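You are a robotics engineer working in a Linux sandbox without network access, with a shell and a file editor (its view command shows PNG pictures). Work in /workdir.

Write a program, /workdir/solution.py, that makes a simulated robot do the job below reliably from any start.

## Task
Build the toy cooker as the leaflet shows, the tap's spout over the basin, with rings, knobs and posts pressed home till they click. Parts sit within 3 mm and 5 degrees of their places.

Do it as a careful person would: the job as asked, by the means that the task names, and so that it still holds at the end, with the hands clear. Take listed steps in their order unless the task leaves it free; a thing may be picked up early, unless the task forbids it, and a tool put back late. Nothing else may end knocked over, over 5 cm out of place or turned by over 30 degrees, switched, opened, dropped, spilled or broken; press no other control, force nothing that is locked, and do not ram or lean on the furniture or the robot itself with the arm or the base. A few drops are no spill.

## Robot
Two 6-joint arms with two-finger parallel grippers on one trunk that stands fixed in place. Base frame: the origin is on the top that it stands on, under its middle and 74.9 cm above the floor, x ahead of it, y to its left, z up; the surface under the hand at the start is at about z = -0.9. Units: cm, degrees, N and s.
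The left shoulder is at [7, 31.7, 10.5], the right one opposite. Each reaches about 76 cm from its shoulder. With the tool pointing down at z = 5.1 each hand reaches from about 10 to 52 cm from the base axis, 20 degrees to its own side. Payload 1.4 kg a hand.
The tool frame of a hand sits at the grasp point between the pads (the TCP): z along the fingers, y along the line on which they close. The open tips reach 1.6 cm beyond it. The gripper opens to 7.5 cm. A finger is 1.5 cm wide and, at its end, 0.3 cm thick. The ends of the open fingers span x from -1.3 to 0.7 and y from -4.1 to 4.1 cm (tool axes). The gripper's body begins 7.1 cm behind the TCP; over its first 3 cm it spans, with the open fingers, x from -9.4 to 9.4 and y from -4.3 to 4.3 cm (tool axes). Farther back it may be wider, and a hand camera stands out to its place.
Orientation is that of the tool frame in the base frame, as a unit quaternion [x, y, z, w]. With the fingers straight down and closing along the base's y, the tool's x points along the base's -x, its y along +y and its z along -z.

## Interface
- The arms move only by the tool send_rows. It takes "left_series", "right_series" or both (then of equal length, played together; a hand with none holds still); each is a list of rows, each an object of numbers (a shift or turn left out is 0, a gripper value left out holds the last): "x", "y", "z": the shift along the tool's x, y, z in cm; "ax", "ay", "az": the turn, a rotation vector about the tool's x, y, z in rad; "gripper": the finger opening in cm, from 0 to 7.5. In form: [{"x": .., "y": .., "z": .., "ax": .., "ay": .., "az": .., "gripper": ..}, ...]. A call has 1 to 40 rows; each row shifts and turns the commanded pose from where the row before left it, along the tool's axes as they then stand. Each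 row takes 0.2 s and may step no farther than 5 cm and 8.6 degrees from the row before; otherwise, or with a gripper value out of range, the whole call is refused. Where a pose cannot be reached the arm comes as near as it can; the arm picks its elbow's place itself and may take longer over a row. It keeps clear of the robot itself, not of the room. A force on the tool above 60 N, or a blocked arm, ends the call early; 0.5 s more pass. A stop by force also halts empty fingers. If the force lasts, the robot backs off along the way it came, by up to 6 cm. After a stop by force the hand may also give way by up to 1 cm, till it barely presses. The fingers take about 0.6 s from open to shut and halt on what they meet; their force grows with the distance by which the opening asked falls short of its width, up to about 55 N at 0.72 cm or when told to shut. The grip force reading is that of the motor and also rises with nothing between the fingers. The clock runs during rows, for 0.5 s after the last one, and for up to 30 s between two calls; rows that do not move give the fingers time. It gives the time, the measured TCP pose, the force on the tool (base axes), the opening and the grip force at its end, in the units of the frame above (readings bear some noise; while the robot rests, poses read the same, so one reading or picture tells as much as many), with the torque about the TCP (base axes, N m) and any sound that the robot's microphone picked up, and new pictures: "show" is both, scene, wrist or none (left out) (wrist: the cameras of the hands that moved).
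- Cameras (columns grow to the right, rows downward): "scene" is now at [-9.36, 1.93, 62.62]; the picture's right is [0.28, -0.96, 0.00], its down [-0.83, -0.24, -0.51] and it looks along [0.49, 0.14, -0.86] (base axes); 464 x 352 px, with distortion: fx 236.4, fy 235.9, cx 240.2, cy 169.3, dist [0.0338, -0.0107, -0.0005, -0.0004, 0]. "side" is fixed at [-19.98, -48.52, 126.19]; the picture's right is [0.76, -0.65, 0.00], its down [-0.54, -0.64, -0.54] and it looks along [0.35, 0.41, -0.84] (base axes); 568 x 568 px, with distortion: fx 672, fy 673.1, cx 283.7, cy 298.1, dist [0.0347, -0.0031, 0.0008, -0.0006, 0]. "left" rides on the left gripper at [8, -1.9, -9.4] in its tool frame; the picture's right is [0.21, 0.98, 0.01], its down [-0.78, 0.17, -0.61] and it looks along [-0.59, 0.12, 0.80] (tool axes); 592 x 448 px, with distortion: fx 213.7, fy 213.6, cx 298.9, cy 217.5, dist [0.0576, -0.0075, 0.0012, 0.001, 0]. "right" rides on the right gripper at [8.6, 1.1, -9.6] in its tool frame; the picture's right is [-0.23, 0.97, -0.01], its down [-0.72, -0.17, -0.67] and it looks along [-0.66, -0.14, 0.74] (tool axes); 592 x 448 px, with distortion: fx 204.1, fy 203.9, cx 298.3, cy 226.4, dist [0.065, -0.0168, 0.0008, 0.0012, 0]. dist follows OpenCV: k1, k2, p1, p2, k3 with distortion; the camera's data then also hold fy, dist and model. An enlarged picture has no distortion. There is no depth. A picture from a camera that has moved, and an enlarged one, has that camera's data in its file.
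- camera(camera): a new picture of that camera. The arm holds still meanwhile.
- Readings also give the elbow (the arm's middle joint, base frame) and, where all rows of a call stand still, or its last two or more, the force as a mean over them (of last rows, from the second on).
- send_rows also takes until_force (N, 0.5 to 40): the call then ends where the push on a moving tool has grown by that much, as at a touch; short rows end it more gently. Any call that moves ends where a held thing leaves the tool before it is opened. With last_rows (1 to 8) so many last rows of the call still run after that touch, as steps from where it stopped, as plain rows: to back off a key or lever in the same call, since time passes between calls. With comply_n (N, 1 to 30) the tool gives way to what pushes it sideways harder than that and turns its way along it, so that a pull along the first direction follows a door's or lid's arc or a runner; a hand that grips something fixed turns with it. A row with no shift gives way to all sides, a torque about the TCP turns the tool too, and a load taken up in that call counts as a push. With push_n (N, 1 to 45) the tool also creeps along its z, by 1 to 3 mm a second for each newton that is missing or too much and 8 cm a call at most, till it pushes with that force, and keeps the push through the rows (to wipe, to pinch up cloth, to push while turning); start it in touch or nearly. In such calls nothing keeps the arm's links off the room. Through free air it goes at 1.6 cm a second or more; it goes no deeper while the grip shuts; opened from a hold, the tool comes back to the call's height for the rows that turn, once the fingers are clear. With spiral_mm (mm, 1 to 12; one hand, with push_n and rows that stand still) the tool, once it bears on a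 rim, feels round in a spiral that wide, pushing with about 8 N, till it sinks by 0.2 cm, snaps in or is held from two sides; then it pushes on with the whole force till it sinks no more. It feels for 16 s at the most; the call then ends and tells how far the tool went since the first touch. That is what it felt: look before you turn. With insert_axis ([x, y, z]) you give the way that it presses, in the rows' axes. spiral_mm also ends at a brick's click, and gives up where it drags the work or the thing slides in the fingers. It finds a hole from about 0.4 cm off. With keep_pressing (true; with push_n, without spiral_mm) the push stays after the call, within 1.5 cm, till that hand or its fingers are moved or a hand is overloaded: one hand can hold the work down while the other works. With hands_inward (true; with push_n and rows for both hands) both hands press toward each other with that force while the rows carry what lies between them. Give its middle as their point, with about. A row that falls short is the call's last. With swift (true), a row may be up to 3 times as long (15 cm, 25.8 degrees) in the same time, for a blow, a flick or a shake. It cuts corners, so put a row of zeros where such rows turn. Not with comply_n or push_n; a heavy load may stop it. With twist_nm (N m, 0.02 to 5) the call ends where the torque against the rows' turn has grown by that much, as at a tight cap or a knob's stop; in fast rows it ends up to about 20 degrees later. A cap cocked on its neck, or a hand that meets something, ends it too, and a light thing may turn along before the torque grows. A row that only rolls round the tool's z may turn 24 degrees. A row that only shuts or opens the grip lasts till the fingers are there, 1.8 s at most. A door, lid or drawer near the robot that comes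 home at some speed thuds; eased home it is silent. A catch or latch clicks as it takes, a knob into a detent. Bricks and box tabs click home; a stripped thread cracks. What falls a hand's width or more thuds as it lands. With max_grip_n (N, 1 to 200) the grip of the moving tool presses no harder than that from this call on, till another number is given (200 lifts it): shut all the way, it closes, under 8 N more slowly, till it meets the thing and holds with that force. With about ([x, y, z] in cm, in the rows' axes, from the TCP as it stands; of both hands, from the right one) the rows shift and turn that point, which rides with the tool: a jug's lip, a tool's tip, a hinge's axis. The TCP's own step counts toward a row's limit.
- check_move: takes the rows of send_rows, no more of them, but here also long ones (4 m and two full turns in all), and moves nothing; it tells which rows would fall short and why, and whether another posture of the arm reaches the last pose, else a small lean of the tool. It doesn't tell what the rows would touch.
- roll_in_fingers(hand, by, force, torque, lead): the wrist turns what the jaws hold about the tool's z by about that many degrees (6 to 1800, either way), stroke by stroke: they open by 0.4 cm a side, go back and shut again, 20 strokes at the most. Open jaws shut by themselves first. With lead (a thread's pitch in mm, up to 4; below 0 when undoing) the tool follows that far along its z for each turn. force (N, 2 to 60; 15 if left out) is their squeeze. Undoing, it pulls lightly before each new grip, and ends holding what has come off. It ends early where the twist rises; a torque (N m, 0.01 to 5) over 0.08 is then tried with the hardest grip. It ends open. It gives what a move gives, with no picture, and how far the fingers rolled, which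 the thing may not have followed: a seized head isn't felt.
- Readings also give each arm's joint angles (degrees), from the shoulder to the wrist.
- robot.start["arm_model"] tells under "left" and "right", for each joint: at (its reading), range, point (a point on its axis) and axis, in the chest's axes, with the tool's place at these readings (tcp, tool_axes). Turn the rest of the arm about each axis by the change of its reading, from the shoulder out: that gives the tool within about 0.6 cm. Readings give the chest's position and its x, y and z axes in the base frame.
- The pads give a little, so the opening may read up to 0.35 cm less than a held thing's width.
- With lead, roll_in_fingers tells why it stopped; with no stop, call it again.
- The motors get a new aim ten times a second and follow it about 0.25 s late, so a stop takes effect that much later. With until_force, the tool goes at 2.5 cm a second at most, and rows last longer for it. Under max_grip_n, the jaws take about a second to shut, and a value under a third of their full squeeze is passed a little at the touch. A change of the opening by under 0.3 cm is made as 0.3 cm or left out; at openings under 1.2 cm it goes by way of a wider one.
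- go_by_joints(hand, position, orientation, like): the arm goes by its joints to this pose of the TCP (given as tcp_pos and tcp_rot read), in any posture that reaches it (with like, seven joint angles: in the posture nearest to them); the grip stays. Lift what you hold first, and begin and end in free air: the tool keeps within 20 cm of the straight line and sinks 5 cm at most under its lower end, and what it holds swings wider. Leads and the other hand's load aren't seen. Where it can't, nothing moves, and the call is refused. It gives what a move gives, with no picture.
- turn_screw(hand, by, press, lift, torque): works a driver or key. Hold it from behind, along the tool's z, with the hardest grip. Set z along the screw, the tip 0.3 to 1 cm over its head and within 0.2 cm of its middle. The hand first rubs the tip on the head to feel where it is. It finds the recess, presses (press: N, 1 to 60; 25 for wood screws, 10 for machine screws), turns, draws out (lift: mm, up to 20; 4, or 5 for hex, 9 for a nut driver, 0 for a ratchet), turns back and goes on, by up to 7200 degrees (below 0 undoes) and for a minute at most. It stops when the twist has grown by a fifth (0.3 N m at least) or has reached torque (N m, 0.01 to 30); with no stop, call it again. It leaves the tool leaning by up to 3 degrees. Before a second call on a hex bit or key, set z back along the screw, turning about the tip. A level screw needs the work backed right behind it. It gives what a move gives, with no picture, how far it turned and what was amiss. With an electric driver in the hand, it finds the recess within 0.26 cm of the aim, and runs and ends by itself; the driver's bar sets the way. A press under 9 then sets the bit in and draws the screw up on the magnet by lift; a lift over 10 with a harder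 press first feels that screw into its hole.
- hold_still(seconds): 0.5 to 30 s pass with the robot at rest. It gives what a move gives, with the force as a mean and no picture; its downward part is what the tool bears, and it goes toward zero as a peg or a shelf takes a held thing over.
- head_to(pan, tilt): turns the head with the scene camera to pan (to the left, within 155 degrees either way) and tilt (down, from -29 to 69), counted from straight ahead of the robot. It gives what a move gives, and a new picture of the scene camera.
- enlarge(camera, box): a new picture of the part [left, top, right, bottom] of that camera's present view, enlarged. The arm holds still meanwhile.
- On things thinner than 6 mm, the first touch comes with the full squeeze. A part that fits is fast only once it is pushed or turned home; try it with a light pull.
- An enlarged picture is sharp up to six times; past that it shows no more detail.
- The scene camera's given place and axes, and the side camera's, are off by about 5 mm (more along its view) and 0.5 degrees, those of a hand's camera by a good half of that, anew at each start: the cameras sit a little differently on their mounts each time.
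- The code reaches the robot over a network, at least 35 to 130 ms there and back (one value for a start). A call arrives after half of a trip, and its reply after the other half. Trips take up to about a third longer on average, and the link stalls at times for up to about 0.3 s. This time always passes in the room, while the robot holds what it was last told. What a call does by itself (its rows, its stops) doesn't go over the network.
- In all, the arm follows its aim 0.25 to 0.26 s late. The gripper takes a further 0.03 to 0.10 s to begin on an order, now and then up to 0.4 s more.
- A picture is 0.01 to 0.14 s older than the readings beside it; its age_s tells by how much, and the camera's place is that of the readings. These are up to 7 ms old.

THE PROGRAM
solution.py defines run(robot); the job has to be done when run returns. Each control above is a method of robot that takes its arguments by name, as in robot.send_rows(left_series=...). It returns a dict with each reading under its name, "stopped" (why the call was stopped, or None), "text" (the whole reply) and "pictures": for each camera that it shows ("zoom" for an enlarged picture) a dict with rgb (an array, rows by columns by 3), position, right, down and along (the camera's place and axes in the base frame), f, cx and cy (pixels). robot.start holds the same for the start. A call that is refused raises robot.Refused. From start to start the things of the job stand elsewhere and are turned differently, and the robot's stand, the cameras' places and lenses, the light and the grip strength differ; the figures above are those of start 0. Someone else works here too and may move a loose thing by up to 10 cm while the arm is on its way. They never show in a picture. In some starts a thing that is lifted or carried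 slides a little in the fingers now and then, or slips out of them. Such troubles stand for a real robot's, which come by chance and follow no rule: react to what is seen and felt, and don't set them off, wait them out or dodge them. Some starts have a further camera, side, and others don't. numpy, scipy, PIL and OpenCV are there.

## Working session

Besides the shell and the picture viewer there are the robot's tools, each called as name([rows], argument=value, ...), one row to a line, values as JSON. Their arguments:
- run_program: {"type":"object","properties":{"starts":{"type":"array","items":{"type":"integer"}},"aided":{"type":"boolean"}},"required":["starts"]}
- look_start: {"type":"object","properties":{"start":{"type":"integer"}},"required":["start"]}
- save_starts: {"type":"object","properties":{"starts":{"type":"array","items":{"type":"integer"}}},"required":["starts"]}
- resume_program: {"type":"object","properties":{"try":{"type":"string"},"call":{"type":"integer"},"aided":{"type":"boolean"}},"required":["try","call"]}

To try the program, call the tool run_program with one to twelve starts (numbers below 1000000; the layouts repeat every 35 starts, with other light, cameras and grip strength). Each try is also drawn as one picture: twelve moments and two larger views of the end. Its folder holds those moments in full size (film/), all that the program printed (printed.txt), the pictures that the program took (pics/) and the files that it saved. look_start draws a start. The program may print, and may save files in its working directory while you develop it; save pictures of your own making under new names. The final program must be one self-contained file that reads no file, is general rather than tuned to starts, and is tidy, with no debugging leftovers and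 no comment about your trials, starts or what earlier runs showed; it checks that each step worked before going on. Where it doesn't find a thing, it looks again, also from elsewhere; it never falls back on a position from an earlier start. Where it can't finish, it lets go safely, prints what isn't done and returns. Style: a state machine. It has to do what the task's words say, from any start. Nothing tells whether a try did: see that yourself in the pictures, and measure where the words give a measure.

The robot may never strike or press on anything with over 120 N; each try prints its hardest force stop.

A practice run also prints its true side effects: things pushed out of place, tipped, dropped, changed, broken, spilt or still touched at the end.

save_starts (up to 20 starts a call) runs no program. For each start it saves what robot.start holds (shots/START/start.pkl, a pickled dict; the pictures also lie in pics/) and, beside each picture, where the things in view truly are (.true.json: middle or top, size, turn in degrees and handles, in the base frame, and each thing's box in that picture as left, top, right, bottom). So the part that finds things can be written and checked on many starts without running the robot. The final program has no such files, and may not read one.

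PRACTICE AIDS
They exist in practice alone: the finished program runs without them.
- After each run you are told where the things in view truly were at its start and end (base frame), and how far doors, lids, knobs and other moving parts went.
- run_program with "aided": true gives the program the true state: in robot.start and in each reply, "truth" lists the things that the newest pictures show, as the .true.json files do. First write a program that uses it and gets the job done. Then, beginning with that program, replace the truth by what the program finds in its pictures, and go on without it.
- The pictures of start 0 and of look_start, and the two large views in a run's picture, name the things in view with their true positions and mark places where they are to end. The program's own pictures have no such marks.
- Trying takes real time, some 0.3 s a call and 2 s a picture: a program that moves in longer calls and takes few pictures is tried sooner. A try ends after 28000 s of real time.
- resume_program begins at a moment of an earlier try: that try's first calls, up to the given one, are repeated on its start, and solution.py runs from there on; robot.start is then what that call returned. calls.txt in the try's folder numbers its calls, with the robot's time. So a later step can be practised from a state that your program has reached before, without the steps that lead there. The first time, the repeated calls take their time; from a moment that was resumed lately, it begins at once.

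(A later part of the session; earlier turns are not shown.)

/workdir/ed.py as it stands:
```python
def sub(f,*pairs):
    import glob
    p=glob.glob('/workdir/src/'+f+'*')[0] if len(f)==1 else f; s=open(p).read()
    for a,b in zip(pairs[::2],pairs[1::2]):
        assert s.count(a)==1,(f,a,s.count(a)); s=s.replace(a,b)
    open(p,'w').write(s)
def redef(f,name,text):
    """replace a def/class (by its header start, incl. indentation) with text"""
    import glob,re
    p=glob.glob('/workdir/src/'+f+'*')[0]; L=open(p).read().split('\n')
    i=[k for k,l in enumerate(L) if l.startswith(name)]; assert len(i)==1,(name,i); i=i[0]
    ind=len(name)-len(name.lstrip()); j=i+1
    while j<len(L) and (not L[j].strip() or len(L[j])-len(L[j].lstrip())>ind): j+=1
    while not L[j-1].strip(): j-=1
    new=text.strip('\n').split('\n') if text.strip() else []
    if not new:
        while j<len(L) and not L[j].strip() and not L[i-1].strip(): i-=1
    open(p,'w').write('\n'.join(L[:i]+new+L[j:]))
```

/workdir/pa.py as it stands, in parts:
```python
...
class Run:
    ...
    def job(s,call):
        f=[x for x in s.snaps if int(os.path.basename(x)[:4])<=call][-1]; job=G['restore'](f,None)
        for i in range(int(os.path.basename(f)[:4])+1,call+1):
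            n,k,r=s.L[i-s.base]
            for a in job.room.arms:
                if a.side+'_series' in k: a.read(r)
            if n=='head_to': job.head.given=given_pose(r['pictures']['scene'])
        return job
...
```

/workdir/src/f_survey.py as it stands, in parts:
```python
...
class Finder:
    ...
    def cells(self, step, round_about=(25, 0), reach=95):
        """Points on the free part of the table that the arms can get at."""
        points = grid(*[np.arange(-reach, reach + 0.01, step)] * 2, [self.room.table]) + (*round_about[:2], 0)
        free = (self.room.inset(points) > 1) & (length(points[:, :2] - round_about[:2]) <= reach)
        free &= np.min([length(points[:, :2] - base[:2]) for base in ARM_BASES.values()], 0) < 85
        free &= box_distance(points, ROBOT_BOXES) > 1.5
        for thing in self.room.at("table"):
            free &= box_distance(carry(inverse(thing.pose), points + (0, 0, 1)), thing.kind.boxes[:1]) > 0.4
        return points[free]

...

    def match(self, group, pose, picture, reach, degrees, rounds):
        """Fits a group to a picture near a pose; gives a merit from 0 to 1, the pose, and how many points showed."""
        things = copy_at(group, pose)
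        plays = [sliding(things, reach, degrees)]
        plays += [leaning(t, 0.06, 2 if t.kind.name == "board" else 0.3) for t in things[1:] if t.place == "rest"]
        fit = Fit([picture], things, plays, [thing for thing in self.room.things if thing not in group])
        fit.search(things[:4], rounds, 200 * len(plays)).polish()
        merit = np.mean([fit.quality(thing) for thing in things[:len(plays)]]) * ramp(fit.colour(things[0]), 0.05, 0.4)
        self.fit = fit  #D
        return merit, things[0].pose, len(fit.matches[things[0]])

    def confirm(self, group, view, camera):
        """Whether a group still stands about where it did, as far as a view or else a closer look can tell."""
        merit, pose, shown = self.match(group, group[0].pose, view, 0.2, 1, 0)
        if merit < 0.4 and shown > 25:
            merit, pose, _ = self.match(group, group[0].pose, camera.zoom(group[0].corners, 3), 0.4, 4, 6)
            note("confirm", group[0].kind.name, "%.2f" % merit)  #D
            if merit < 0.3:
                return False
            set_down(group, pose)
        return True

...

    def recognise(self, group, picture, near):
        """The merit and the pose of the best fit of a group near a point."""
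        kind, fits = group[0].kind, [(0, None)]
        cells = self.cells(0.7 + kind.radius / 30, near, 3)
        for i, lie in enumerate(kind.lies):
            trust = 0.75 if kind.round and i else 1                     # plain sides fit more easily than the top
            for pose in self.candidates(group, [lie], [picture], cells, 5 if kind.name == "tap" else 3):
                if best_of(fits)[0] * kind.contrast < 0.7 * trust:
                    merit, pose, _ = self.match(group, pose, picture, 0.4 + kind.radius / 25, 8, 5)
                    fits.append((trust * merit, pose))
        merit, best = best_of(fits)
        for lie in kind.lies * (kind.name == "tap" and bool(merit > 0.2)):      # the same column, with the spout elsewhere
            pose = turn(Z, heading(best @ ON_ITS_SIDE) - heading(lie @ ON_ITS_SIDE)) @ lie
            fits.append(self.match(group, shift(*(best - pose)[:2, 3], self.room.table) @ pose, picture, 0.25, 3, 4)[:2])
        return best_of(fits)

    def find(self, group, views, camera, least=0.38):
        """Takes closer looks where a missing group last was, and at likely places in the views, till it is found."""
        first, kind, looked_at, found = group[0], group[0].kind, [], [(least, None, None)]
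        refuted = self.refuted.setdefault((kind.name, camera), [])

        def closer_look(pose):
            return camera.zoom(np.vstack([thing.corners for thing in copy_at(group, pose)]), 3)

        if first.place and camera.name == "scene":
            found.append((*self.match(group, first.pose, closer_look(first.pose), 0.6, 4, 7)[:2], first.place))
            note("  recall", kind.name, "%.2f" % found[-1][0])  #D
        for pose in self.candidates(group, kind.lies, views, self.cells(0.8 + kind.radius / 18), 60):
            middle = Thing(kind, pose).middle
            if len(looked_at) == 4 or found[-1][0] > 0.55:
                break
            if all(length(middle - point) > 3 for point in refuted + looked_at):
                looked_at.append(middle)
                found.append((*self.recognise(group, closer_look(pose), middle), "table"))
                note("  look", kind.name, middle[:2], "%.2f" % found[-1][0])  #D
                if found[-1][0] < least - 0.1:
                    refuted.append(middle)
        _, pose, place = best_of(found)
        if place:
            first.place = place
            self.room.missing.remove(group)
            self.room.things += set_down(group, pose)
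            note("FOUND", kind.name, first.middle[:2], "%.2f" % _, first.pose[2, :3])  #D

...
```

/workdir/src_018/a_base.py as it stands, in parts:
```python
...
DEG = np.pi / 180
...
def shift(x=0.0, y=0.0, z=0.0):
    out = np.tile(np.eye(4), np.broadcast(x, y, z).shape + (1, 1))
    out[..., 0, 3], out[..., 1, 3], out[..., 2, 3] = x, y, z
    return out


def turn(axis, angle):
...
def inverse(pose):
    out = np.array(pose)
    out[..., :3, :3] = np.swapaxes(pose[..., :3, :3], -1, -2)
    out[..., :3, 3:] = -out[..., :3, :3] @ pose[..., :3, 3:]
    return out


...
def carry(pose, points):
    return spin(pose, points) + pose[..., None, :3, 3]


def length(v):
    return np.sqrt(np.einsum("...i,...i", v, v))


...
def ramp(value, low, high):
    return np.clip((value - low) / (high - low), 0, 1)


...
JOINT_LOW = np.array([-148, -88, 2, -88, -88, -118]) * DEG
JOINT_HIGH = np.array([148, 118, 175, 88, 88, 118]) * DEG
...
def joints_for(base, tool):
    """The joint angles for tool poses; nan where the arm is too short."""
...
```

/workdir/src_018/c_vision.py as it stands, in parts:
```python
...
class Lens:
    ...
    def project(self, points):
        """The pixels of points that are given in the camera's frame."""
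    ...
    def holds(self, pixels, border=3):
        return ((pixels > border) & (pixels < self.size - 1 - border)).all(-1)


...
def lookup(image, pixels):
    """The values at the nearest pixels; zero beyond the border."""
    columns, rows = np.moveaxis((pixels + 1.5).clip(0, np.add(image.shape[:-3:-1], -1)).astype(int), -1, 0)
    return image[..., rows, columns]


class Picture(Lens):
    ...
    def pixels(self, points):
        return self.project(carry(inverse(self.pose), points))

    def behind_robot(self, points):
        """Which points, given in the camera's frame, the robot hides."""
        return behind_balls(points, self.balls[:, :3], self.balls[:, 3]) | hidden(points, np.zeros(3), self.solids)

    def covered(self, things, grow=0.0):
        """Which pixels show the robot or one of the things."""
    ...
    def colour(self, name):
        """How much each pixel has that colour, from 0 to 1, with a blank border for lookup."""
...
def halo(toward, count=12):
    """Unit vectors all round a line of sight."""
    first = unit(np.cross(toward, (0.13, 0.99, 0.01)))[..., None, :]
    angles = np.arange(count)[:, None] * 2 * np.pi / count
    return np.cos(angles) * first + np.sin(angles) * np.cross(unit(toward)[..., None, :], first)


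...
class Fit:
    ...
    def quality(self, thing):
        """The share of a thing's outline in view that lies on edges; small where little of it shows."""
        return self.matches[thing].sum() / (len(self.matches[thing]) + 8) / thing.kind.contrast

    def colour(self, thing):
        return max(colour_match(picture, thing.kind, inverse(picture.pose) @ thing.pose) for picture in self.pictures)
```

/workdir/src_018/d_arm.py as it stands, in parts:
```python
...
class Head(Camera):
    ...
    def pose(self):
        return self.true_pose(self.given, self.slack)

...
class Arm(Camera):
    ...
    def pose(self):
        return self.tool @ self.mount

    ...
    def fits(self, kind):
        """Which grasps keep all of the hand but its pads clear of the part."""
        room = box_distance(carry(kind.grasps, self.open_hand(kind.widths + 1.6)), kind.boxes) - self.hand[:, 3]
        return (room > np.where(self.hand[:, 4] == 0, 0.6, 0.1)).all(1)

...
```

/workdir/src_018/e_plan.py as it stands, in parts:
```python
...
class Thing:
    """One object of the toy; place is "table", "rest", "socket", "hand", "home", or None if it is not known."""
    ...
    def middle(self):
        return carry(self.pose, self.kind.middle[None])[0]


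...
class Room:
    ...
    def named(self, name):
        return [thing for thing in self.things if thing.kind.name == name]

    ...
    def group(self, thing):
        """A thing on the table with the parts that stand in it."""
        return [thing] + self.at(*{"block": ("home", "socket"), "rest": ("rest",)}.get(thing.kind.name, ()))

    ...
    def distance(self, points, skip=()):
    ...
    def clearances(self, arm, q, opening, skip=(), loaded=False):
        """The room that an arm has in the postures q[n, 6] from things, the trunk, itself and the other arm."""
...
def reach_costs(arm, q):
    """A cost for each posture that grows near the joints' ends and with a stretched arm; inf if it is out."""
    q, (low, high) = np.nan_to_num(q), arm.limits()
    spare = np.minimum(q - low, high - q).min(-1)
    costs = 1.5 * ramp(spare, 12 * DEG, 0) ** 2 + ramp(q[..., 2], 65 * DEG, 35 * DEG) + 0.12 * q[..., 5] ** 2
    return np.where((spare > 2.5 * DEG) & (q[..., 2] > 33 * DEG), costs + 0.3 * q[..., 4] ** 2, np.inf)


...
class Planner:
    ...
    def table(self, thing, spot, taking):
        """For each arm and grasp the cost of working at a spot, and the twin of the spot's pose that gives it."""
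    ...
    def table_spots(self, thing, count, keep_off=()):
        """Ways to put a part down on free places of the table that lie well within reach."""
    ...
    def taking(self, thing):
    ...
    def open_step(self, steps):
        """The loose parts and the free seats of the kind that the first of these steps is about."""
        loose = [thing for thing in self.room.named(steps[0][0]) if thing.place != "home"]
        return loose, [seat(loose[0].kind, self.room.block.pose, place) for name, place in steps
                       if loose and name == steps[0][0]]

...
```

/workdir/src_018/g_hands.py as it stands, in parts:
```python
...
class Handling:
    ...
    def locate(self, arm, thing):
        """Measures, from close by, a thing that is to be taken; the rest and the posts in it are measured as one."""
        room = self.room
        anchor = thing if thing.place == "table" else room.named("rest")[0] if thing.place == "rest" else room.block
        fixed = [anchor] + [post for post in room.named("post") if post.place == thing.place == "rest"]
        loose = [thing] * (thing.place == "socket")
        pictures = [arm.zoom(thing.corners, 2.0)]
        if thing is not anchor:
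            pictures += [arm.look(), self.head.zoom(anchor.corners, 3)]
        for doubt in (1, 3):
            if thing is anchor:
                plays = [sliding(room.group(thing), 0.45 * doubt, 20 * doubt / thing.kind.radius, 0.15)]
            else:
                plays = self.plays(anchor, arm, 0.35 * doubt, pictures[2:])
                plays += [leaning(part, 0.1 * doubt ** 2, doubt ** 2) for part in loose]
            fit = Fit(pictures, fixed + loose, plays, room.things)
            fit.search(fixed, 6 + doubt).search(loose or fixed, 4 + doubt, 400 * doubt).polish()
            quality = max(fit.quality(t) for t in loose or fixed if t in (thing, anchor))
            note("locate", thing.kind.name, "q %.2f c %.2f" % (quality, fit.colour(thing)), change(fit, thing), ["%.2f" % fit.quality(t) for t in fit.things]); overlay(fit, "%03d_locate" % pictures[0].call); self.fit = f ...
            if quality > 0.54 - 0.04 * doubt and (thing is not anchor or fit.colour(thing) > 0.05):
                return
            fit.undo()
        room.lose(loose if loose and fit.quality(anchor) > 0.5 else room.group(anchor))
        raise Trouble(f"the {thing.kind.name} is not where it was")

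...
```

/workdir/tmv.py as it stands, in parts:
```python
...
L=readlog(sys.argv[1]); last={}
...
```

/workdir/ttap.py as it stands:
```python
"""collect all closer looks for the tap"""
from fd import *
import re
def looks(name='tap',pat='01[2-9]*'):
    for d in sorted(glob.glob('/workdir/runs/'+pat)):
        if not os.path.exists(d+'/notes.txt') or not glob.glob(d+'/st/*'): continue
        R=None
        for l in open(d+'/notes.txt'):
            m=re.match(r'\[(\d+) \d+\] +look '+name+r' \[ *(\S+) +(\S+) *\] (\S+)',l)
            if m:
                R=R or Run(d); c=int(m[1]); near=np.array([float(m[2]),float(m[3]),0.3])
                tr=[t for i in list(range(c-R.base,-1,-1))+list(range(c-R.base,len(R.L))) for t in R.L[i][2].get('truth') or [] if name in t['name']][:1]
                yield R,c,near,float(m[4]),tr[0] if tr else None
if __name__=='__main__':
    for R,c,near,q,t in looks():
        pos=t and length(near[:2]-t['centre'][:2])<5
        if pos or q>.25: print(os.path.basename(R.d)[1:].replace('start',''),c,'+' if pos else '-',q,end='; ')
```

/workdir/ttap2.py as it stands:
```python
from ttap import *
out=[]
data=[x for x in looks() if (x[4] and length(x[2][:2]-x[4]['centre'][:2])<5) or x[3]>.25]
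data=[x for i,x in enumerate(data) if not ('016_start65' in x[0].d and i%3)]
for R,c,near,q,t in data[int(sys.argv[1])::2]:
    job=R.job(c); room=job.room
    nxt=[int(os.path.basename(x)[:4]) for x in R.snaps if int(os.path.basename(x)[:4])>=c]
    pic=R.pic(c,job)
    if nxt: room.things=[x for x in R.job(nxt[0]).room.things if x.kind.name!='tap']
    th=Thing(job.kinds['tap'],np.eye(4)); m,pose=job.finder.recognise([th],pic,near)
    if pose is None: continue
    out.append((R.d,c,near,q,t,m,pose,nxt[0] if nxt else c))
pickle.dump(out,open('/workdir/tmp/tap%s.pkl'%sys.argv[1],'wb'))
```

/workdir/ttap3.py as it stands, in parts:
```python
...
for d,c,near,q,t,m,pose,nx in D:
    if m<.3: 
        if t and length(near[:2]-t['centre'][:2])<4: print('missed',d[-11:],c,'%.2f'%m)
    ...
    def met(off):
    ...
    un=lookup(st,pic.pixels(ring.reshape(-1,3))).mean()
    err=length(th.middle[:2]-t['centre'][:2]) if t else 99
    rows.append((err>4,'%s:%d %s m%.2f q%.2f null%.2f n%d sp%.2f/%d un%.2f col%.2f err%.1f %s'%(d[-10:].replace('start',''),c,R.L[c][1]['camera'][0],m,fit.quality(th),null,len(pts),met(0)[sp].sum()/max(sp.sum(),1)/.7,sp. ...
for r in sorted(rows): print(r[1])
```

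View /workdir/v/a.png

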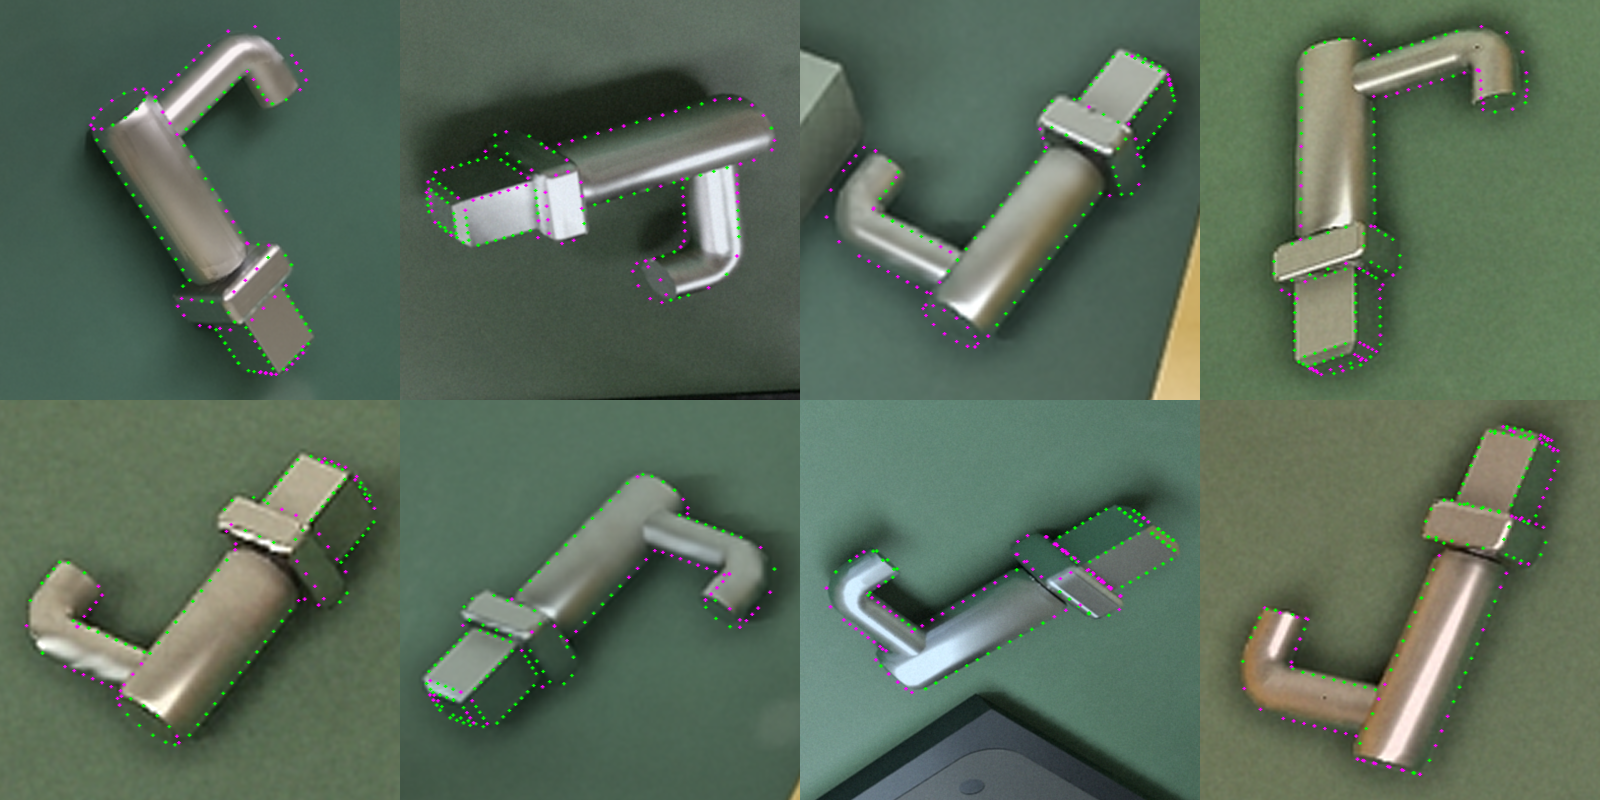

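```bash
cd /workdir && ./py <<'E'
from ed import *
sub('ttap3.py',"    err=length","""    mine=pic.covered(job.room.things+[th],.1); known=pic.covered(job.room.things,.5); disc=np.zeros(mine.shape,np.uint8); cv2.fillConvexPoly(disc,pic.pixels(th.middle+1.6*th.kind.radius*halo(pic.pose[:3,3]-near,24)).astype(np.int32),1)
    ex=[]
    for fg in (pic.colour('grey'),1-pic.colour('table'),pic.colour('metal')):
        fg=fg[1:-1,1:-1]*disc*~known; ex.append((fg*mine).sum()/(fg.sum()+1))
    err=length""","sp%.2f/%d un%.2f","ex %.2f %.2f %.2f","met(0)[sp].sum()/max(sp.sum(),1)/.7,sp.sum(),un","*ex", "    if m<.3: ","    if (d,c-1) in [x[:2] for x in D]: continue\n    if m<.3: ")
E
python3 ttap3.py
```

```text
015_4:84 s m0.66 q0.67 null0.18 n141 ex 0.99 1.00 0.98 col0.93 err0.4 
015_5:616 s m0.65 q0.65 null0.18 n140 ex 0.67 0.71 0.62 col0.93 err1.9 LIE
015_5:81 s m0.62 q0.62 null0.25 n162 ex 0.95 0.97 0.93 col0.98 err1.1 
15_12:86 s m0.67 q0.67 null0.20 n170 ex 0.99 0.98 0.89 col0.95 err1.2 
15_27:84 s m0.66 q0.65 null0.16 n164 ex 1.00 0.99 0.97 col0.91 err1.1 
16_35:170 s m0.50 q0.48 null0.18 n140 ex 0.95 0.95 0.86 col0.99 err0.1 
16_35:221 r m0.62 q0.62 null0.11 n141 ex 0.95 0.97 0.91 col0.93 err0.1 
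16_35:80 s m0.48 q0.49 null0.18 n139 ex 0.95 0.96 0.89 col0.93 err0.1 
16_36:84 s m0.59 q0.60 null0.20 n138 ex 0.99 0.97 0.94 col0.97 err0.6 
16_37:100 l m0.68 q0.67 null0.13 n162 ex 0.99 0.79 0.75 col0.58 err0.5 
16_37:102 l m0.71 q0.70 null0.07 n146 ex 0.77 0.68 0.63 col0.65 err0.9 LIE
16_41:91 s m0.66 q0.65 null0.20 n141 ex 0.99 0.99 0.93 col0.74 err1.3 
16_42:81 s m0.70 q0.71 null0.24 n132 ex 1.00 0.99 0.96 col0.98 err0.8 
16_42:86 s m0.60 q0.60 null0.24 n131 ex 1.00 0.99 0.95 col0.98 err0.7 
16_43:98 s m0.62 q0.62 null0.17 n145 ex 0.99 0.97 0.87 col0.77 err0.2 LIE
16_61:172 s m0.68 q0.68 null0.20 n162 ex 1.00 1.00 0.99 col0.94 err0.8 
16_61:175 s m0.63 q0.62 null0.21 n163 ex 1.00 1.00 0.98 col0.96 err0.8 
16_65:138 s m0.80 q0.79 null0.13 n135 ex 1.00 0.99 0.93 col0.83 err0.9 LIE
16_65:257 s m0.72 q0.73 null0.14 n136 ex 0.99 0.88 0.84 col0.75 err0.8 LIE
16_65:263 l m0.76 q0.76 null0.07 n113 ex 0.55 0.55 0.55 col0.80 err0.8 LIE
16_65:352 s m0.70 q0.70 null0.16 n136 ex 0.99 0.89 0.84 col0.61 err0.8 LIE
16_65:386 s m0.71 q0.70 null0.13 n136 ex 0.99 0.89 0.85 col0.76 err0.8 LIE
16_65:409 l m0.79 q0.79 null0.10 n160 ex 0.84 0.99 0.68 col0.76 err1.1 LIE
16_65:441 l m0.70 q0.70 null0.11 n125 ex 1.00 1.00 0.92 col0.84 err1.0 LIE
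16_65:465 s m0.72 q0.72 null0.14 n136 ex 0.99 0.89 0.85 col0.72 err0.8 LIE
16_65:90 s m0.72 q0.71 null0.13 n136 ex 0.99 0.90 0.85 col0.62 err0.8 LIE
18_38:81 s m0.52 q0.52 null0.25 n135 ex 1.00 1.00 0.97 col1.00 err1.1 
18_39:81 s m0.74 q0.74 null0.18 n141 ex 1.00 1.00 0.98 col0.89 err0.1 
18_40:82 s m0.64 q0.64 null0.25 n162 ex 0.98 1.00 0.94 col0.90 err1.1 
18_44:93 s m0.77 q0.77 null0.16 n159 ex 1.00 1.00 0.96 col0.89 err0.4 
18_45:81 s m0.74 q0.74 null0.21 n131 ex 1.00 0.99 0.93 col0.99 err0.3 
18_48:79 s m0.62 q0.62 null0.19 n138 ex 1.00 1.00 0.97 col0.98 err1.0 
18_50:124 l m0.71 q0.71 null0.09 n168 ex 0.98 0.95 0.85 col0.75 err0.1 
18_50:210 s m0.55 q0.55 null0.05 n22 ex 0.95 0.10 0.28 col0.44 err2.7 
18_50:275 s m0.63 q0.75 null0.14 n78 ex 1.00 0.41 0.72 col0.34 err2.8 
18_50:379 s m0.61 q0.60 null0.15 n152 ex 0.86 0.84 0.85 col0.83 err1.2 LIE
18_51:210 s m0.58 q0.58 null0.18 n141 ex 1.00 1.00 1.00 col0.89 err0.5 
18_51:94 s m0.64 q0.64 null0.19 n141 ex 1.00 0.99 1.00 col0.87 err0.7 
16_35:106 l m0.65 q0.64 null0.41 n92 ex 0.26 0.35 0.28 col0.59 err59.6 LIE
16_35:124 l m0.72 q0.72 null0.49 n174 ex 0.16 0.16 0.15 col0.42 err58.4 LIE
16_35:192 l m0.39 q0.68 null0.47 n108 ex 0.10 0.11 0.10 col0.24 err57.1 LIE
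16_35:201 l m0.73 q0.69 null0.42 n109 ex 0.22 0.20 0.21 col0.72 err58.2 LIE
16_35:86 l m0.46 q0.47 null0.04 n115 ex 0.40 0.09 0.40 col0.83 err54.3 LIE
16_37:86 s m0.45 q0.45 null0.11 n126 ex 0.61 0.61 0.61 col0.65 err62.2 LIE
16_37:88 s m0.37 q0.37 null0.01 n59 ex 1.00 1.00 1.00 col0.40 err43.8 
16_41:94 s m0.63 q0.63 null0.13 n138 ex 0.80 0.81 0.78 col0.71 err4.0 
16_65:102 l m0.63 q0.62 null0.42 n86 ex 0.15 0.16 0.15 col0.54 err36.6 LIE
16_65:287 s m0.44 q0.44 null0.22 n117 ex 0.16 0.15 0.24 col0.79 err106.7 LIE
16_65:365 l m0.41 q0.40 null0.07 n152 ex 0.37 0.26 0.37 col0.77 err30.0 LIE
16_65:480 l m0.40 q0.40 null0.05 n76 ex 0.23 0.25 0.23 col0.45 err36.3 
18_46:100 s m0.85 q0.85 null0.52 n103 ex 0.24 0.24 0.24 col0.64 err27.6 LIE
18_49:106 l m0.36 q0.36 null0.05 n132 ex 0.09 0.09 0.09 col0.53 err15.1 LIE
18_49:114 r m0.64 q0.66 null0.13 n23 ex 0.97 0.98 0.96 col0.52 err58.0 LIE
18_50:107 l m0.68 q0.68 null0.38 n113 ex 0.14 0.14 0.14 col0.62 err62.7 LIE
18_50:120 l m0.88 q0.88 null0.44 n113 ex 0.08 0.10 0.10 col0.54 err65.7 LIE
18_50:163 s m0.35 q0.35 null0.02 n65 ex 0.96 1.00 1.00 col0.43 err36.4 LIE
18_50:208 s m0.41 q0.41 null0.03 n55 ex 0.96 1.00 1.00 col0.47 err37.7 LIE
18_50:97 l m0.53 q0.52 null0.29 n111 ex 0.13 0.14 0.14 col0.69 err60.3 LIE
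```

```bash
cd /workdir && cat >> src/c_vision.py <<'E'

    def merit(self, thing):
        """The quality; for the tap, whose outline fits many things, less where more of its colour shows round it."""
        if thing.kind.name != "tap":
            return self.quality(thing)
        picture = self.pictures[0]
        rings = np.sqrt(np.linspace(0.01, 2, 40))[:, None, None] * halo(picture.pose[:3, 3] - thing.middle, 70)
        pixels = picture.pixels(thing.middle + thing.kind.radius * rings.reshape(-1, 3))
        pale = lookup(picture.colour("grey") * np.pad(~picture.covered(self.others[1:], 0.5), 1), pixels)
        own = pale @ lookup(np.pad(picture.covered([thing], 0.1), 1), pixels) / (pale.sum() + 1)
        return self.quality(thing) * (0.7 * ramp(own, 0.25, 0.6) + 0.3 * ramp(own, 0.78, 0.95))
E
./py <<'E'
from ed import *
sub('f','''merit = np.mean([fit.quality(thing) for thing in things[:len(plays)]]) *''','''merit = np.mean([fit.merit(thing) for thing in things[:len(plays)]]) *''',
'''        return merit, things[0].pose, len(fit.matches[things[0]])''','''        return merit, things[0].pose, self.in_sight(things[0], picture)''',
'the pose, and how many points showed.','the pose, and the share in sight.',
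'''    def match(self''','''    def in_sight(self, thing, picture):
        """The share of a thing that neither the robot nor a large thing hides in a picture."""
        points = carry(thing.pose, thing.kind.skin)
        there = carry(inverse(picture.pose), points)
        concealed = self.room.concealed(points, picture.pose[None, :3, 3]) & (thing.kind.radius < 6)
        return (picture.holds(picture.project(there)) & ~picture.behind_robot(there) & ~concealed).mean()

    def match(self''',
'if merit < 0.4 and shown > 25:','if merit < 0.4 and shown > 0.7:',
'''                    merit, pose, _ = self.match(group, pose, picture, 0.4 + kind.radius / 25, 8, 5)
                    fits.append((trust * merit, pose))''','''                    fits.append(self.judge(group, pose, picture, 0.4 + kind.radius / 25, 8, trust))''',
'''fits.append(self.match(group, shift(*(best - pose)[:2, 3], self.room.table) @ pose, picture, 0.25, 3, 4)[:2])''',
'''fits.append(self.judge(group, shift(*(best - pose)[:2, 3], self.room.table) @ pose, picture, 0.25, 3))''',
'''    def recognise(self''','''    def judge(self, group, pose, picture, reach, degrees, trust=1.0):
        """The merit and the pose of a find; a small part has to be in plain sight."""
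        merit, pose, shown = self.match(group, pose, picture, reach, degrees, 5)
        return trust * merit * (ramp(shown, 0.4, 0.9) if group[0].kind.radius < 6 else 1), pose

    def recognise(self''',
'''found.append((*self.match(group, first.pose, closer_look(first.pose), 0.6, 4, 7)[:2], first.place))''','''found.append((*self.judge(group, first.pose, closer_look(first.pose), 0.6, 4), first.place))''',
'reach, degrees, 5)\n        return trust','reach, degrees, 6)\n        return trust',
', 0) < 85',', 0) < 78',
'''        for lie in kind.lies * (kind.name == "tap" and bool(merit > 0.2)):      # the same column, with the spout elsewhere''','''        for lie in kind.lies if kind.name == "tap" and merit > 0.1 else ():     # the spout may point elsewhere''')
sub('g','quality = max(fit.quality(t) for t in loose or fixed if t in (thing, anchor))','''quality = fit.merit(thing) if thing is anchor else max(fit.quality(t) for t in loose or fixed
                                                                   if t in (thing, anchor))''')
sub('ttap2.py',"for R,c,near,q,t in data[","data=[x for i,x in enumerate(data) if not (data[i-1][0].d==x[0].d and data[i-1][1]==x[1]-1)]\nfor R,c,near,q,t in data[",
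"    if pose is None: continue","    print(R.d[-10:].replace('start',''),c,'%.2f'%m,'' if pose is None or not t else 'e%.1f %s'%(length(Thing(th.kind,pose).middle[:2]-t['centre'][:2]),'' if abs(pose[2,0])>.9 else 'L'),end='; ',flush=True)\n    if pose is None: continue")
E
(python3 ttap2.py 0 > tmp0.txt & python3 ttap2.py 1; wait; cat tmp0.txt; rm tmp0.txt) 2>&1 | tail
```

```text
15_27 84 0.66 e1.1 ; 015_5 81 0.62 e1.1 ; 16_35 80 0.48 e0.1 ; 16_35 106 0.32 e57.7 L; 16_35 170 0.49 e0.1 ; 16_35 201 0.18 e59.4 ; 16_36 84 0.59 e0.6 ; 16_37 88 0.22 e43.8 ; 16_37 102 0.66 e0.5 ; 16_41 94 0.62 e1.3 ; 16_42 86 0.62 e0.7 ; 16_61 172 0.68 e0.8 ; 16_65 90 0.71 e0.8 L; 16_65 138 0.80 e0.9 L; 16_65 263 0.53 e0.8 L; 16_65 352 0.70 e0.8 L; 16_65 386 0.72 e0.9 L; 16_65 441 0.70 e1.0 L; 16_65 480 0.00 ; 18_39 81 0.74 e0.1 ; 18_44 93 0.77 e0.4 ; 18_46 100 0.37 e27.4 ; 18_49 106 0.03 e14.4 ; 18_49 114 0.17 e56.2 ; 18_50 97 0.02 e61.2 L; 18_50 120 0.01 e61.8 L; 18_50 163 0.17 e36.4 L; 18_50 210 0.02 e1.7 L; 18_50 379 0.60 e0.3 ; 18_51 210 0.58 e0.5 ; 15_12 86 0.67 e1.2 ; 015_4 84 0.65 e0.4 ; 015_5 616 0.66 e1.1 ; 16_35 86 0.23 e54.3 L; 16_35 124 0.08 e57.4 ; 16_35 192 0.02 e59.3 ; 16_35 221 0.61 e0.1 ; 16_37 86 0.36 e62.3 L; 16_37 100 0.68 e0.5 ; 16_41 91 0.66 e1.3 ; 16_42 81 0.71 e0.7 ; 16_43 98 0.62 e0.2 L; 16_61 175 0.62 e0.8 ; 16_65 102 0.02 e36.3 L; 16_65 257 0.73 e0.8 L; 16_65 287 0.03 e106.7 L; 16_65 365 0.14 e31.2 ; 16_65 409 0.72 e1.1 L; 16_65 465 0.72 e0.8 L; 18_38 81 0.54 e1.1 ; 18_40 82 0.64 e1.1 ; 18_45 81 0.74 e0.3 ; 18_48 79 0.62 e1.0 ; 18_49 108 0.00 ; 18_50 94 0.00 ; 18_50 107 0.01 e62.3 L; 18_50 124 0.71 e0.1 ; 18_50 208 0.09 e37.5 L; 18_50 275 0.26 e0.2 ; 18_51 94 0.64 e0.7 ; 
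```

```bash
cd /workdir && ./py <<'E'
from pa import *
R=Run('018_start39'); job=R.job(250); room=job.room; pl=job.planner; t=room.named('tap')[0]
loose,goals=pl.open_step(job.steps); st=pl.taking(t); en=pl.table(t,goals[0],False)
def sh(T): return [np.flatnonzero(np.isfinite(c)).tolist() for c in T.costs]
print(sh(st)); print(sh(en)); print(room.distance(t.middle[None]+(0,0,3),[t]), room.heights[85:100,126:142].astype(int))
print([(x.kind.name,x.middle[:2]) for x in room.things], room.edges)
E
```

```text
[[47, 49, 50, 60, 62, 64, 65, 66, 67, 68, 69, 70, 71, 72, 73, 74, 75, 76, 77, 78, 79, 80, 81], []]
[[183, 184, 185, 186, 199, 209, 210, 211, 212], [126, 185, 186, 187, 188]]
[3.77] [[0 0 0 0 0 0 0 0 0 0 0 0 0 0 0 0]
 [0 0 0 0 0 0 0 0 0 0 0 0 0 0 0 0]
 [0 0 0 0 0 0 0 0 0 0 0 0 0 0 0 0]
 [0 0 0 0 0 0 0 0 0 0 0 0 0 0 0 0]
 [0 0 0 0 0 0 0 0 0 0 0 0 0 0 0 0]
 [0 0 0 0 0 0 0 0 0 0 0 0 0 0 0 0]
 [0 0 0 0 0 0 0 0 0 0 0 0 0 0 0 0]
 [0 0 0 0 0 0 0 0 0 0 0 0 0 0 0 0]
 [0 0 0 0 0 0 0 0 0 0 0 0 0 0 0 0]
 [0 0 0 0 0 0 0 0 0 0 0 0 0 0 0 0]
 [0 0 0 0 0 0 0 0 0 0 0 0 0 0 0 0]
 [0 0 0 0 0 0 0 0 0 0 0 0 0 0 0 0]
 [0 0 0 0 0 0 0 0 0 0 0 0 0 0 0 0]
 [0 0 0 0 0 0 0 0 0 0 0 0 0 0 0 0]
 [0 0 0 0 0 0 0 0 0 0 0 0 0 0 0 0]]
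[('block', array([30.33, 15.2 ])), ('leaflet', array([67.29, 16.04])), ('plank', array([ 52.72, -21.5 ])), ('rest', array([33.04, 48.19])), ('board', array([35.09, 46.91])), ('post', array([35.67, 56.6 ])), ('post', array([26.67, 42.1 ])), ('basin', array([35.41, 10.31])), ('ring', array([ 26.61, -12.57])), ('ring', array([43.24, -2.78])), ('red knob', array([50.79, 24.01])), ('red knob', array([ 7.82, -2.45])), ('blue knob', array([ 24.78, -18.47])), ('tap', array([51.59, 34.03]))] [[ -0.11  -0.99 -49.22]
 [  0.99  -0.11 -79.82]
 [ -0.99   0.11  -7.5 ]
 [  0.11   0.99 -91.54]]
```

```bash
cd /workdir && ./py <<'E'
from pa import *
R=Run('018_start39'); job=R.job(250); room=job.room; pl=job.planner; t=room.named('tap')[0]; k=t.kind
loose,goals=pl.open_step(job.steps); goal=goals[0]
print(len(k.grasps), k.scale)
span=[i for i in range(len(k.grasps)) if k.widths[i]>4]
ly=[pl.table(t,s,True) for s in pl.table_spots(t,6)]
print('pickable',[np.flatnonzero(np.isfinite(np.min([T.costs[a] for T in ly],0))&(k.widths>4)).tolist() for a in (0,1)])
for ang in (0,90,180,270):
    P=goal.pose@turn(Z,ang*DEG)
    for arm in room.arms:
        o=[]
        for g in span:
            if g>95: continue
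            T=shift(z=k.drop)@P@k.grasps[g]; q=joints_for(arm.base,np.array([T,shift(z=2.5)@T]))
            if np.isfinite(reach_costs(arm,q)).all() and T[2,2]<.1:
                c=room.clearances(arm,q,k.widths[g]+1,[t]).min(1); o.append('%d(%.0f):%.1f/%d'%(g,np.degrees(np.arccos(-T[2,2]))*np.sign(-T[2,0]),c.min(),c.argmin()))
        print(ang,arm.side,' '.join(o))
E
grep -n "def hand_balls" -A26 src/a_base.py
```

```text
216 1.0038666383778476
pickable [[0, 1, 2, 3, 4, 5, 6, 7, 8, 9, 46, 47, 48, 49, 50, 51, 52, 53, 54], [0, 1, 2, 3, 4, 5, 6, 8, 9, 46, 47, 48, 49, 50, 51, 52, 53, 54]]
0 left 2(78):-4.7/0 3(71):-2.7/0 4(66):-1.5/0 5(62):-1.1/0 6(60):-0.6/0 7(58):-0.0/0
0 right 
90 left 49(-65):-2.3/0 50(-57):-0.8/0 51(-52):0.2/0 52(-48):1.0/0 53(-45):1.5/0
90 right 0(93):-3.0/0 2(78):-0.8/0 3(71):-0.1/0 4(66):0.4/0 5(62):1.2/0 6(60):1.6/0 7(58):2.0/0
180 left 
180 right 
270 left 94(-65):-2.3/0 95(-57):-0.8/0
270 right 
173:def hand_balls(camera):
174-    """Balls (x, y, z, radius, jaw) in the tool frame that cover the shut gripper and its camera."""
175-    balls = []
176-    for z, back, thick in ((1.45, -0.8, 0.3), (0.8, -1.4, 0.56), (0, -2.2, 0.85), (-1.1, -3.2, 1.25),
177-                           (-2.4, -4.4, 1.7), (-3.9, -5.9, 2.2), (-5.9, -9.7, 2.5)):
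178-        r = thick / 2
179-        for x in np.linspace(0.7 - r, back + r, 2 + int(-back / 2.5)):
180-            balls += [(x, jaw * r, z, r, jaw) for jaw in (-1, 1)]
181-    balls += [(x, y, -7.9, 1.7, 0) for x in (-8.4, -5.7, -3, -0.4) for y in (-3.3, -1.1, 1.1, 3.3)]
182-    balls += [(-4.4, 0, z, 3.6, 0) for z in (-11, -15)]
183-    balls += [(camera[0] + 0.6, camera[1], camera[2] - 1.0, 1.9, 0)]
184-    balls += [(x, camera[1] * x / 8, -11.7, 1.3, 0) for x in (0.5, 3, 5.5)]
185-    return np.array(balls)
186-
187-
188-def hand_hulls(opening):
189-    """The corners of convex bodies in the tool frame that cover the fingers and their rail, with a little to spare."""
190-    finger = np.array([(1, -0.15, 1.9), (1, 0.5, 1.9), (-1.3, -0.15, 1.9), (-1.3, 0.5, 1.9), (1, -0.15, -7),
191-                       (1, 2.9, -7), (1, 2.9, -4.5), (-9.6, -0.15, -7), (-9.6, 2.9, -7), (-9.6, -0.15, -5.5)])
192-    return [(finger + (0, opening / 2, 0)) * (1, jaw, 1) for jaw in (-1, 1)] + [(-4.3, 0, -8) + CUBE * (5.3, 4.7, 2)]
193-
194-
195-LINK_BALLS = {3: np.array([(7.4, 0, 0, 4.3), (7.4, 0, 6, 4.5)]),
196-              2: np.array([(x, 0, 6, 4.3) for x in (24.5, 18, 12, 6, 0)]),
197-              1: np.array([(0, 0, z, 5.0) for z in (26.4, 21, 15, 9)])}
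198-ROBOT_BOXES = ([((6, y, 0), (4.5, 10.5, 2.2)) for y in (-30, 30)] + [((6, y, 7), (5, 5, 7)) for y in (-30, 30)]
199-               + [((0, 0, 0), (5, 5, 3.5)), ((0, 0, 5), (3, 3, 5)), ((-12, 0, 62), (8, 9, 8))]
```

```bash
cd /workdir && ./py <<'E'
from pa import *
R=Run('018_start39'); job=R.job(250); room=job.room; pl=job.planner; t=room.named('tap')[0]; k=t.kind
loose,goals=pl.open_step(job.steps); goal=goals[0]
P=goal.pose@turn(Z,90*DEG)
for arm,gs in zip(room.arms,((52,53),(5,6,7))):
    for g in gs:
        tools=P@k.grasps[g]; low=tools
        S=np.array([shift(z=goal.lift + 0.5) @ tools, low, low @ shift(z=-4), shift(z=goal.lift / 2) @ low]); q=joints_for(arm.base,S)
        print(arm.side,g,arm.fits(k)[g],reach_costs(arm,q),room.clearances(arm,q,k.widths[g]+1,[t]).min(0))
E
```

```text
left 52 True [0.46 0.38 0.88 0.38] [2.92 0.29 3.28 1.46]
left 53 True [0.43 0.36 0.77 0.36] [3.48 0.91 3.98 1.91]
right 5 True [0. 0. 0. 0.] [3.2  0.76 3.88 1.65]
right 6 True [0. 0. 0. 0.] [3.71 1.12 4.04 2.11]
right 7 True [0. 0. 0. 0.] [4.22 1.52 4.2  2.57]
```

```bash
cd /workdir && ./py <<'E'
from pa import *
R=Run('018_start39'); job=R.job(250); room=job.room; pl=job.planner; t=room.named('tap')[0]; k=t.kind
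loose,goals=pl.open_step(job.steps); goal=goals[0]
def sh(T): return [np.flatnonzero(np.isfinite(c)).tolist() for c in T.costs]
for a in (0,90,180,270): print(a,sh(pl.table(t,goal._replace(pose=goal.pose@turn(Z,a*DEG),place='socket'),False)))
print(room.arms[0].offsets/DEG, JOINT_LOW/DEG, JOINT_HIGH/DEG)
for a in (0,90):
  for g in (182,199):
    T=goal.pose@turn(Z,a*DEG)@k.grasps[g]; print(a,g,joints_for(room.arms[0].base,shift(z=goal.lift+.5)@T)/DEG)
E
./nt 018_start40 | grep -n "review\|SEATED\|TROUBLE\|CHOSE\|HEARD" | cut -c1-150 | head -70
```

```text
0 [[182, 183, 184, 185, 186, 199, 209, 210, 211, 212], [185, 186, 187, 188]]
90 [[53, 200, 201, 202, 203, 204], [5, 6, 7]]
180 [[182, 192, 193, 194, 195, 199, 200, 201, 202, 203], [202, 203, 204, 205]]
270 [[98, 183, 184, 185, 186, 187], [141, 142, 143]]
[ 0.09  0.47 -0.31 -0.17 -1.16 -0.25] [-148.  -88.    2.  -88.  -88. -118.] [148. 118. 175.  88.  88. 118.]
0 182 [-19.73  25.08  73.11  83.12  -0.4  -70.72]
0 199 [-33.    20.34  79.48  81.36  -0.69  96.02]
90 182 [ -24.48   12.21   89.95   79.11   -0.51 -165.46]
90 199 [-27.55  33.35  60.63  87.26  -0.57  11.47]
11:[157 42] TROUBLE the basin is not to be found
15:[252 55] TROUBLE the basin is not to be found
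20:[329 65] CHOSE basin 1.4 right 7 home tilt 10
21:[371 68] SEATED basin 0.03 -0.03 0.7 False
25:[379 68] review basin 0.76 0.00
26:[379 72] CHOSE tap 13.5 left 1 table tilt 108
30:[409 73] review basin 0.76 0.76
31:[409 76] CHOSE tap 7.0 right 53 socket tilt 45
35:[461 79] CHOSE tap 0.1 right 182 home tilt 0
36:[510 83] SEATED tap 0.02 -0.06 0.5 False
40:[521 84] review tap 0.82 0.00
41:[521 84] review basin 0.75 0.76
42:[521 85] CHOSE ring 2.1 right 0 home tilt 0
43:[564 87] SEATED ring 0.01 0.03 0.3 True
47:[572 87] review tap 0.80 0.82
48:[572 87] review basin 0.73 0.76
49:[572 87] CHOSE ring 2.2 right 1 home tilt 8
50:[613 90] SEATED ring 0.01 0.02 0.1 True
54:[621 90] review tap 0.81 0.82
55:[621 90] review basin 0.73 0.76
56:[621 91] CHOSE red knob 2.0 right 0 home tilt 0
57:[662 93] SEATED red knob 0.01 0.03 0.7 True
60:[669 93] review tap 0.80 0.82
61:[669 93] review basin 0.74 0.76
62:[669 94] CHOSE red knob 2.1 right 0 home tilt 0
63:[709 95] SEATED red knob 0.04 0.07 0.5 True
65:[715 96] review tap 0.76 0.82
66:[715 96] review basin 0.75 0.76
67:[715 96] CHOSE blue knob 2.1 right 0 home tilt 0
68:[757 98] SEATED blue knob 0.21 0.10 0.7 True
69:[762 98] review tap 0.77 0.82
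70:[762 98] review basin 0.72 0.76
71:[762 99] CHOSE post 1.2 left 46 home tilt 20
73:[863 104] SEATED post 0.04 -0.06 1.0 True
74:[868 104] review tap 0.22 0.82
75:[872 105] SEATED tap 1.40 0.11 3.6 False
76:[872 105] TROUBLE the tap does not sit right
77:[882 106] CHOSE tap 1.6 right 182 home tilt 0
78:[1058 117] TROUBLE the tap does not go in
79:[1111 121] SEATED tap 0.03 -0.06 1.9 False
80:[1119 122] review tap 0.60 0.00
81:[1119 122] review basin 0.36 0.76
82:[1123 123] SEATED basin 0.24 0.85 12.1 False
83:[1126 123] SEATED basin 0.17 0.82 12.1 False
84:[1129 124] SEATED basin 0.16 0.81 12.1 False
85:[1129 124] TROUBLE the basin does not sit right
86:[1139 124] CHOSE basin 2.2 right 7 home tilt 10
88:[1296 132] TROUBLE stopped in row 33 (right hand): the held thing left the tool; the commanded pose is now the measured one
89:[1405 142] review tap 0.13 0.60
90:[1410 144] TROUBLE the tap is not seen where it should be
91:[1503 154] TROUBLE the basin is not to be found
92:[1590 163] TROUBLE the basin is not to be found
93:[1598 164] TROUBLE the basin is not to be found
94:[1606 166] TROUBLE the basin is not to be found
95:[1615 167] TROUBLE the basin is not to be found
```

```bash
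cd /workdir && cat tmv.py; ./nt 018_start40 762 872 | grep -v "enter\|lower" | cut -c1-190; ./py <<'E'
from pa import *
R=Run('018_start40'); last={}
for i in range(760,1130):
    for t in R.L[i][2].get('truth') or []:
        if any(w in t['name'] for w in ('block','tap','basin')):
            v=(t['centre'],t['yaw'],t.get('tilt'))
            if last.get(t['name'])!=v and (i<885 or 'tap' not in t['name']): print(i,R.L[i][0],t['name'][4:],v)
            last[t['name']]=v
E
```

```text
"""tmv.py rundir: when did things move (aided truth)"""
from rp import *
L=readlog(sys.argv[1]); last={}
for i,(n,k,r) in enumerate(L):
    T=r.get('truth')
    if not T: continue
    if isinstance(T,dict): T=T.get('things',T)
    for t in T:
        nm=t['name']; c=np.array(t['centre']); prev=last.setdefault(nm,[])
        if not any(np.abs(c-p).max()<0.15 for p in prev):
            if i>0: print(i,n,nm,c,t.get('yaw'),t.get('tilt'))
            elif 'rest' in nm or 'tap' in nm: print(i,nm,c,t.get('yaw'))
            prev.append(c)
[762 98] review tap 0.77 0.82
[762 98] review basin 0.72 0.76
[762 99] CHOSE post 1.2 left 46 home tilt 20
[767 100] locate post q 0.77 c 0.99 [0.31 0.05 -0.08 0.03 -0.15 -0.1 ] ['0.75', '0.77', '0.76']
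[774 100] locate post q 0.78 c 0.98 [-0.03 -0.05 0.01 -0.04 -0.02 0.05] ['0.75', '0.78', '0.70']
[778 101] at grasp [0.02 -0.01 0.12 -0.21 0.16 0.02]
[779 101] width 2.15 2.22 [-0.09 -0.03 -0.03 -0.3 -0.42 0.04]
[783 101] rest stays 0.80 301 [0. 0.04 -0. 0.03 -0.07 -0.15]
[787 101] measure q 0.93 0.80 n 138 264 blk [0.25 0.12 0. -0. -0. 0.07] part [-0.02 -0.01 0.06 -0.19 1.43 0.82]
[791 102] measure q 0.92 0.76 n 112 254 blk [0.03 0.02 -0. -0.02 0.01 0.05] part [-0.07 0.01 -0.07 -0.29 2.26 0.99]
[814 103] measure q 0.93 0.81 n 128 309 blk [-0.01 0.02 -0.03 0. 0.02 -0.07] part [0.06 0.01 0.08 0.3 -2.71 -0.42]
[836 103] measure q 0.92 0.80 n 113 309 blk [-0.02 -0.02 -0. -0. 0.01 -0.06] part [-0.04 -0.01 0.08 0.12 -0.51 -0.17]
[854 103] push 6 [-0.8 2.6 6.9] [0.13, 0.19, 0.1] 0 2.5
[855 103] push 12 [-0.1 -0.4 13.8] [0.15, 0.19, 0.1] 0 4.5
[856 103] HEARD snap
[856 103] push 18 [-1. 2.1 13.9] [-0.02, 0.15, 0.17] 1 5.4
[863 104] measure q 0.89 0.76 n 112 397 blk [-0.05 -0.04 0.04 -0.03 0.02 0.04] part [0.04 -0. -0.02 -0.01 1.06 -0.1 ]
[863 104] SEATED post 0.04 -0.06 1.0 True
[868 104] review tap 0.22 0.82
[872 105] measure q 0.90 0.23 n 213 288 blk [-0.18 -0.15 0.09 0.06 0.08 0.32] part [-0.15 -0.31 0.25 1.42 0.71 0.74]
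[872 105] measure q 0.86 0.71 n 240 279 blk [-0.18 -0.16 0.07 0.02 0.09 0.3 ] part [-1.5 -0.13 0.19 0.05 1.39 -3.11]
[872 105] SEATED tap 1.40 0.11 3.6 False
[872 105] TROUBLE the tap does not sit right
760 go_by_joints cooker block ([20.3, -5.2, 3.3], -89.0, 0)
760 go_by_joints sink basin ([19.8, -11.6, 5.3], 117.0, 0)
760 go_by_joints tap ([22.7, -11.6, 7.3], -89.0, 0)
853 send_rows cooker block ([20.2, -5.2, 3.3], -89.0, 0)
853 send_rows sink basin ([19.7, -11.7, 5.8], 106.0, 9)
853 send_rows tap ([21.3, -11.7, 7.3], -89.0, 3)
854 send_rows tap ([21.3, -11.6, 7.4], -89.0, 2)
855 send_rows sink basin ([19.6, -11.7, 5.9], 105.0, 9)
855 send_rows tap ([21.3, -11.6, 7.4], -90.0, 3)
856 send_rows sink basin ([19.6, -11.7, 6.0], 104.0, 9)
856 send_rows tap ([21.3, -11.6, 7.5], -91.0, 3)
857 send_rows sink basin ([19.6, -11.6, 6.0], 103.0, 9)
857 send_rows tap ([21.3, -11.6, 7.5], -93.0, 3)
858 send_rows sink basin ([19.6, -11.6, 6.0], 102.0, 9)
859 send_rows sink basin ([19.6, -11.6, 6.1], 101.0, 10)
859 send_rows tap ([21.3, -11.6, 7.5], -93.0, 2)
860 send_rows tap ([21.3, -11.6, 7.5], -94.0, 2)
895 send_rows cooker block ([20.3, -5.5, 3.3], -89.0, 0)
895 send_rows sink basin ([19.7, -12.0, 6.2], 102.0, 12)
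896 send_rows cooker block ([20.1, -6.6, 3.5], -88.0, 1)
896 send_rows sink basin ([19.6, -12.9, 6.7], 104.0, 18)
897 send_rows cooker block ([20.0, -6.6, 3.3], -88.0, 0)
897 send_rows sink basin ([19.6, -13.1, 6.3], 104.0, 20)
917 send_rows sink basin ([19.6, -13.1, 6.3], 105.0, 20)
918 send_rows sink basin ([19.6, -13.1, 6.3], 105.0, 19)
922 send_rows sink basin ([19.6, -13.1, 6.2], 105.0, 19)
941 send_rows sink basin ([19.6, -13.1, 6.2], 105.0, 18)
968 send_rows sink basin ([19.6, -13.1, 6.2], 105.0, 17)
1106 send_rows sink basin ([19.6, -13.1, 6.1], 105.0, 12)
```

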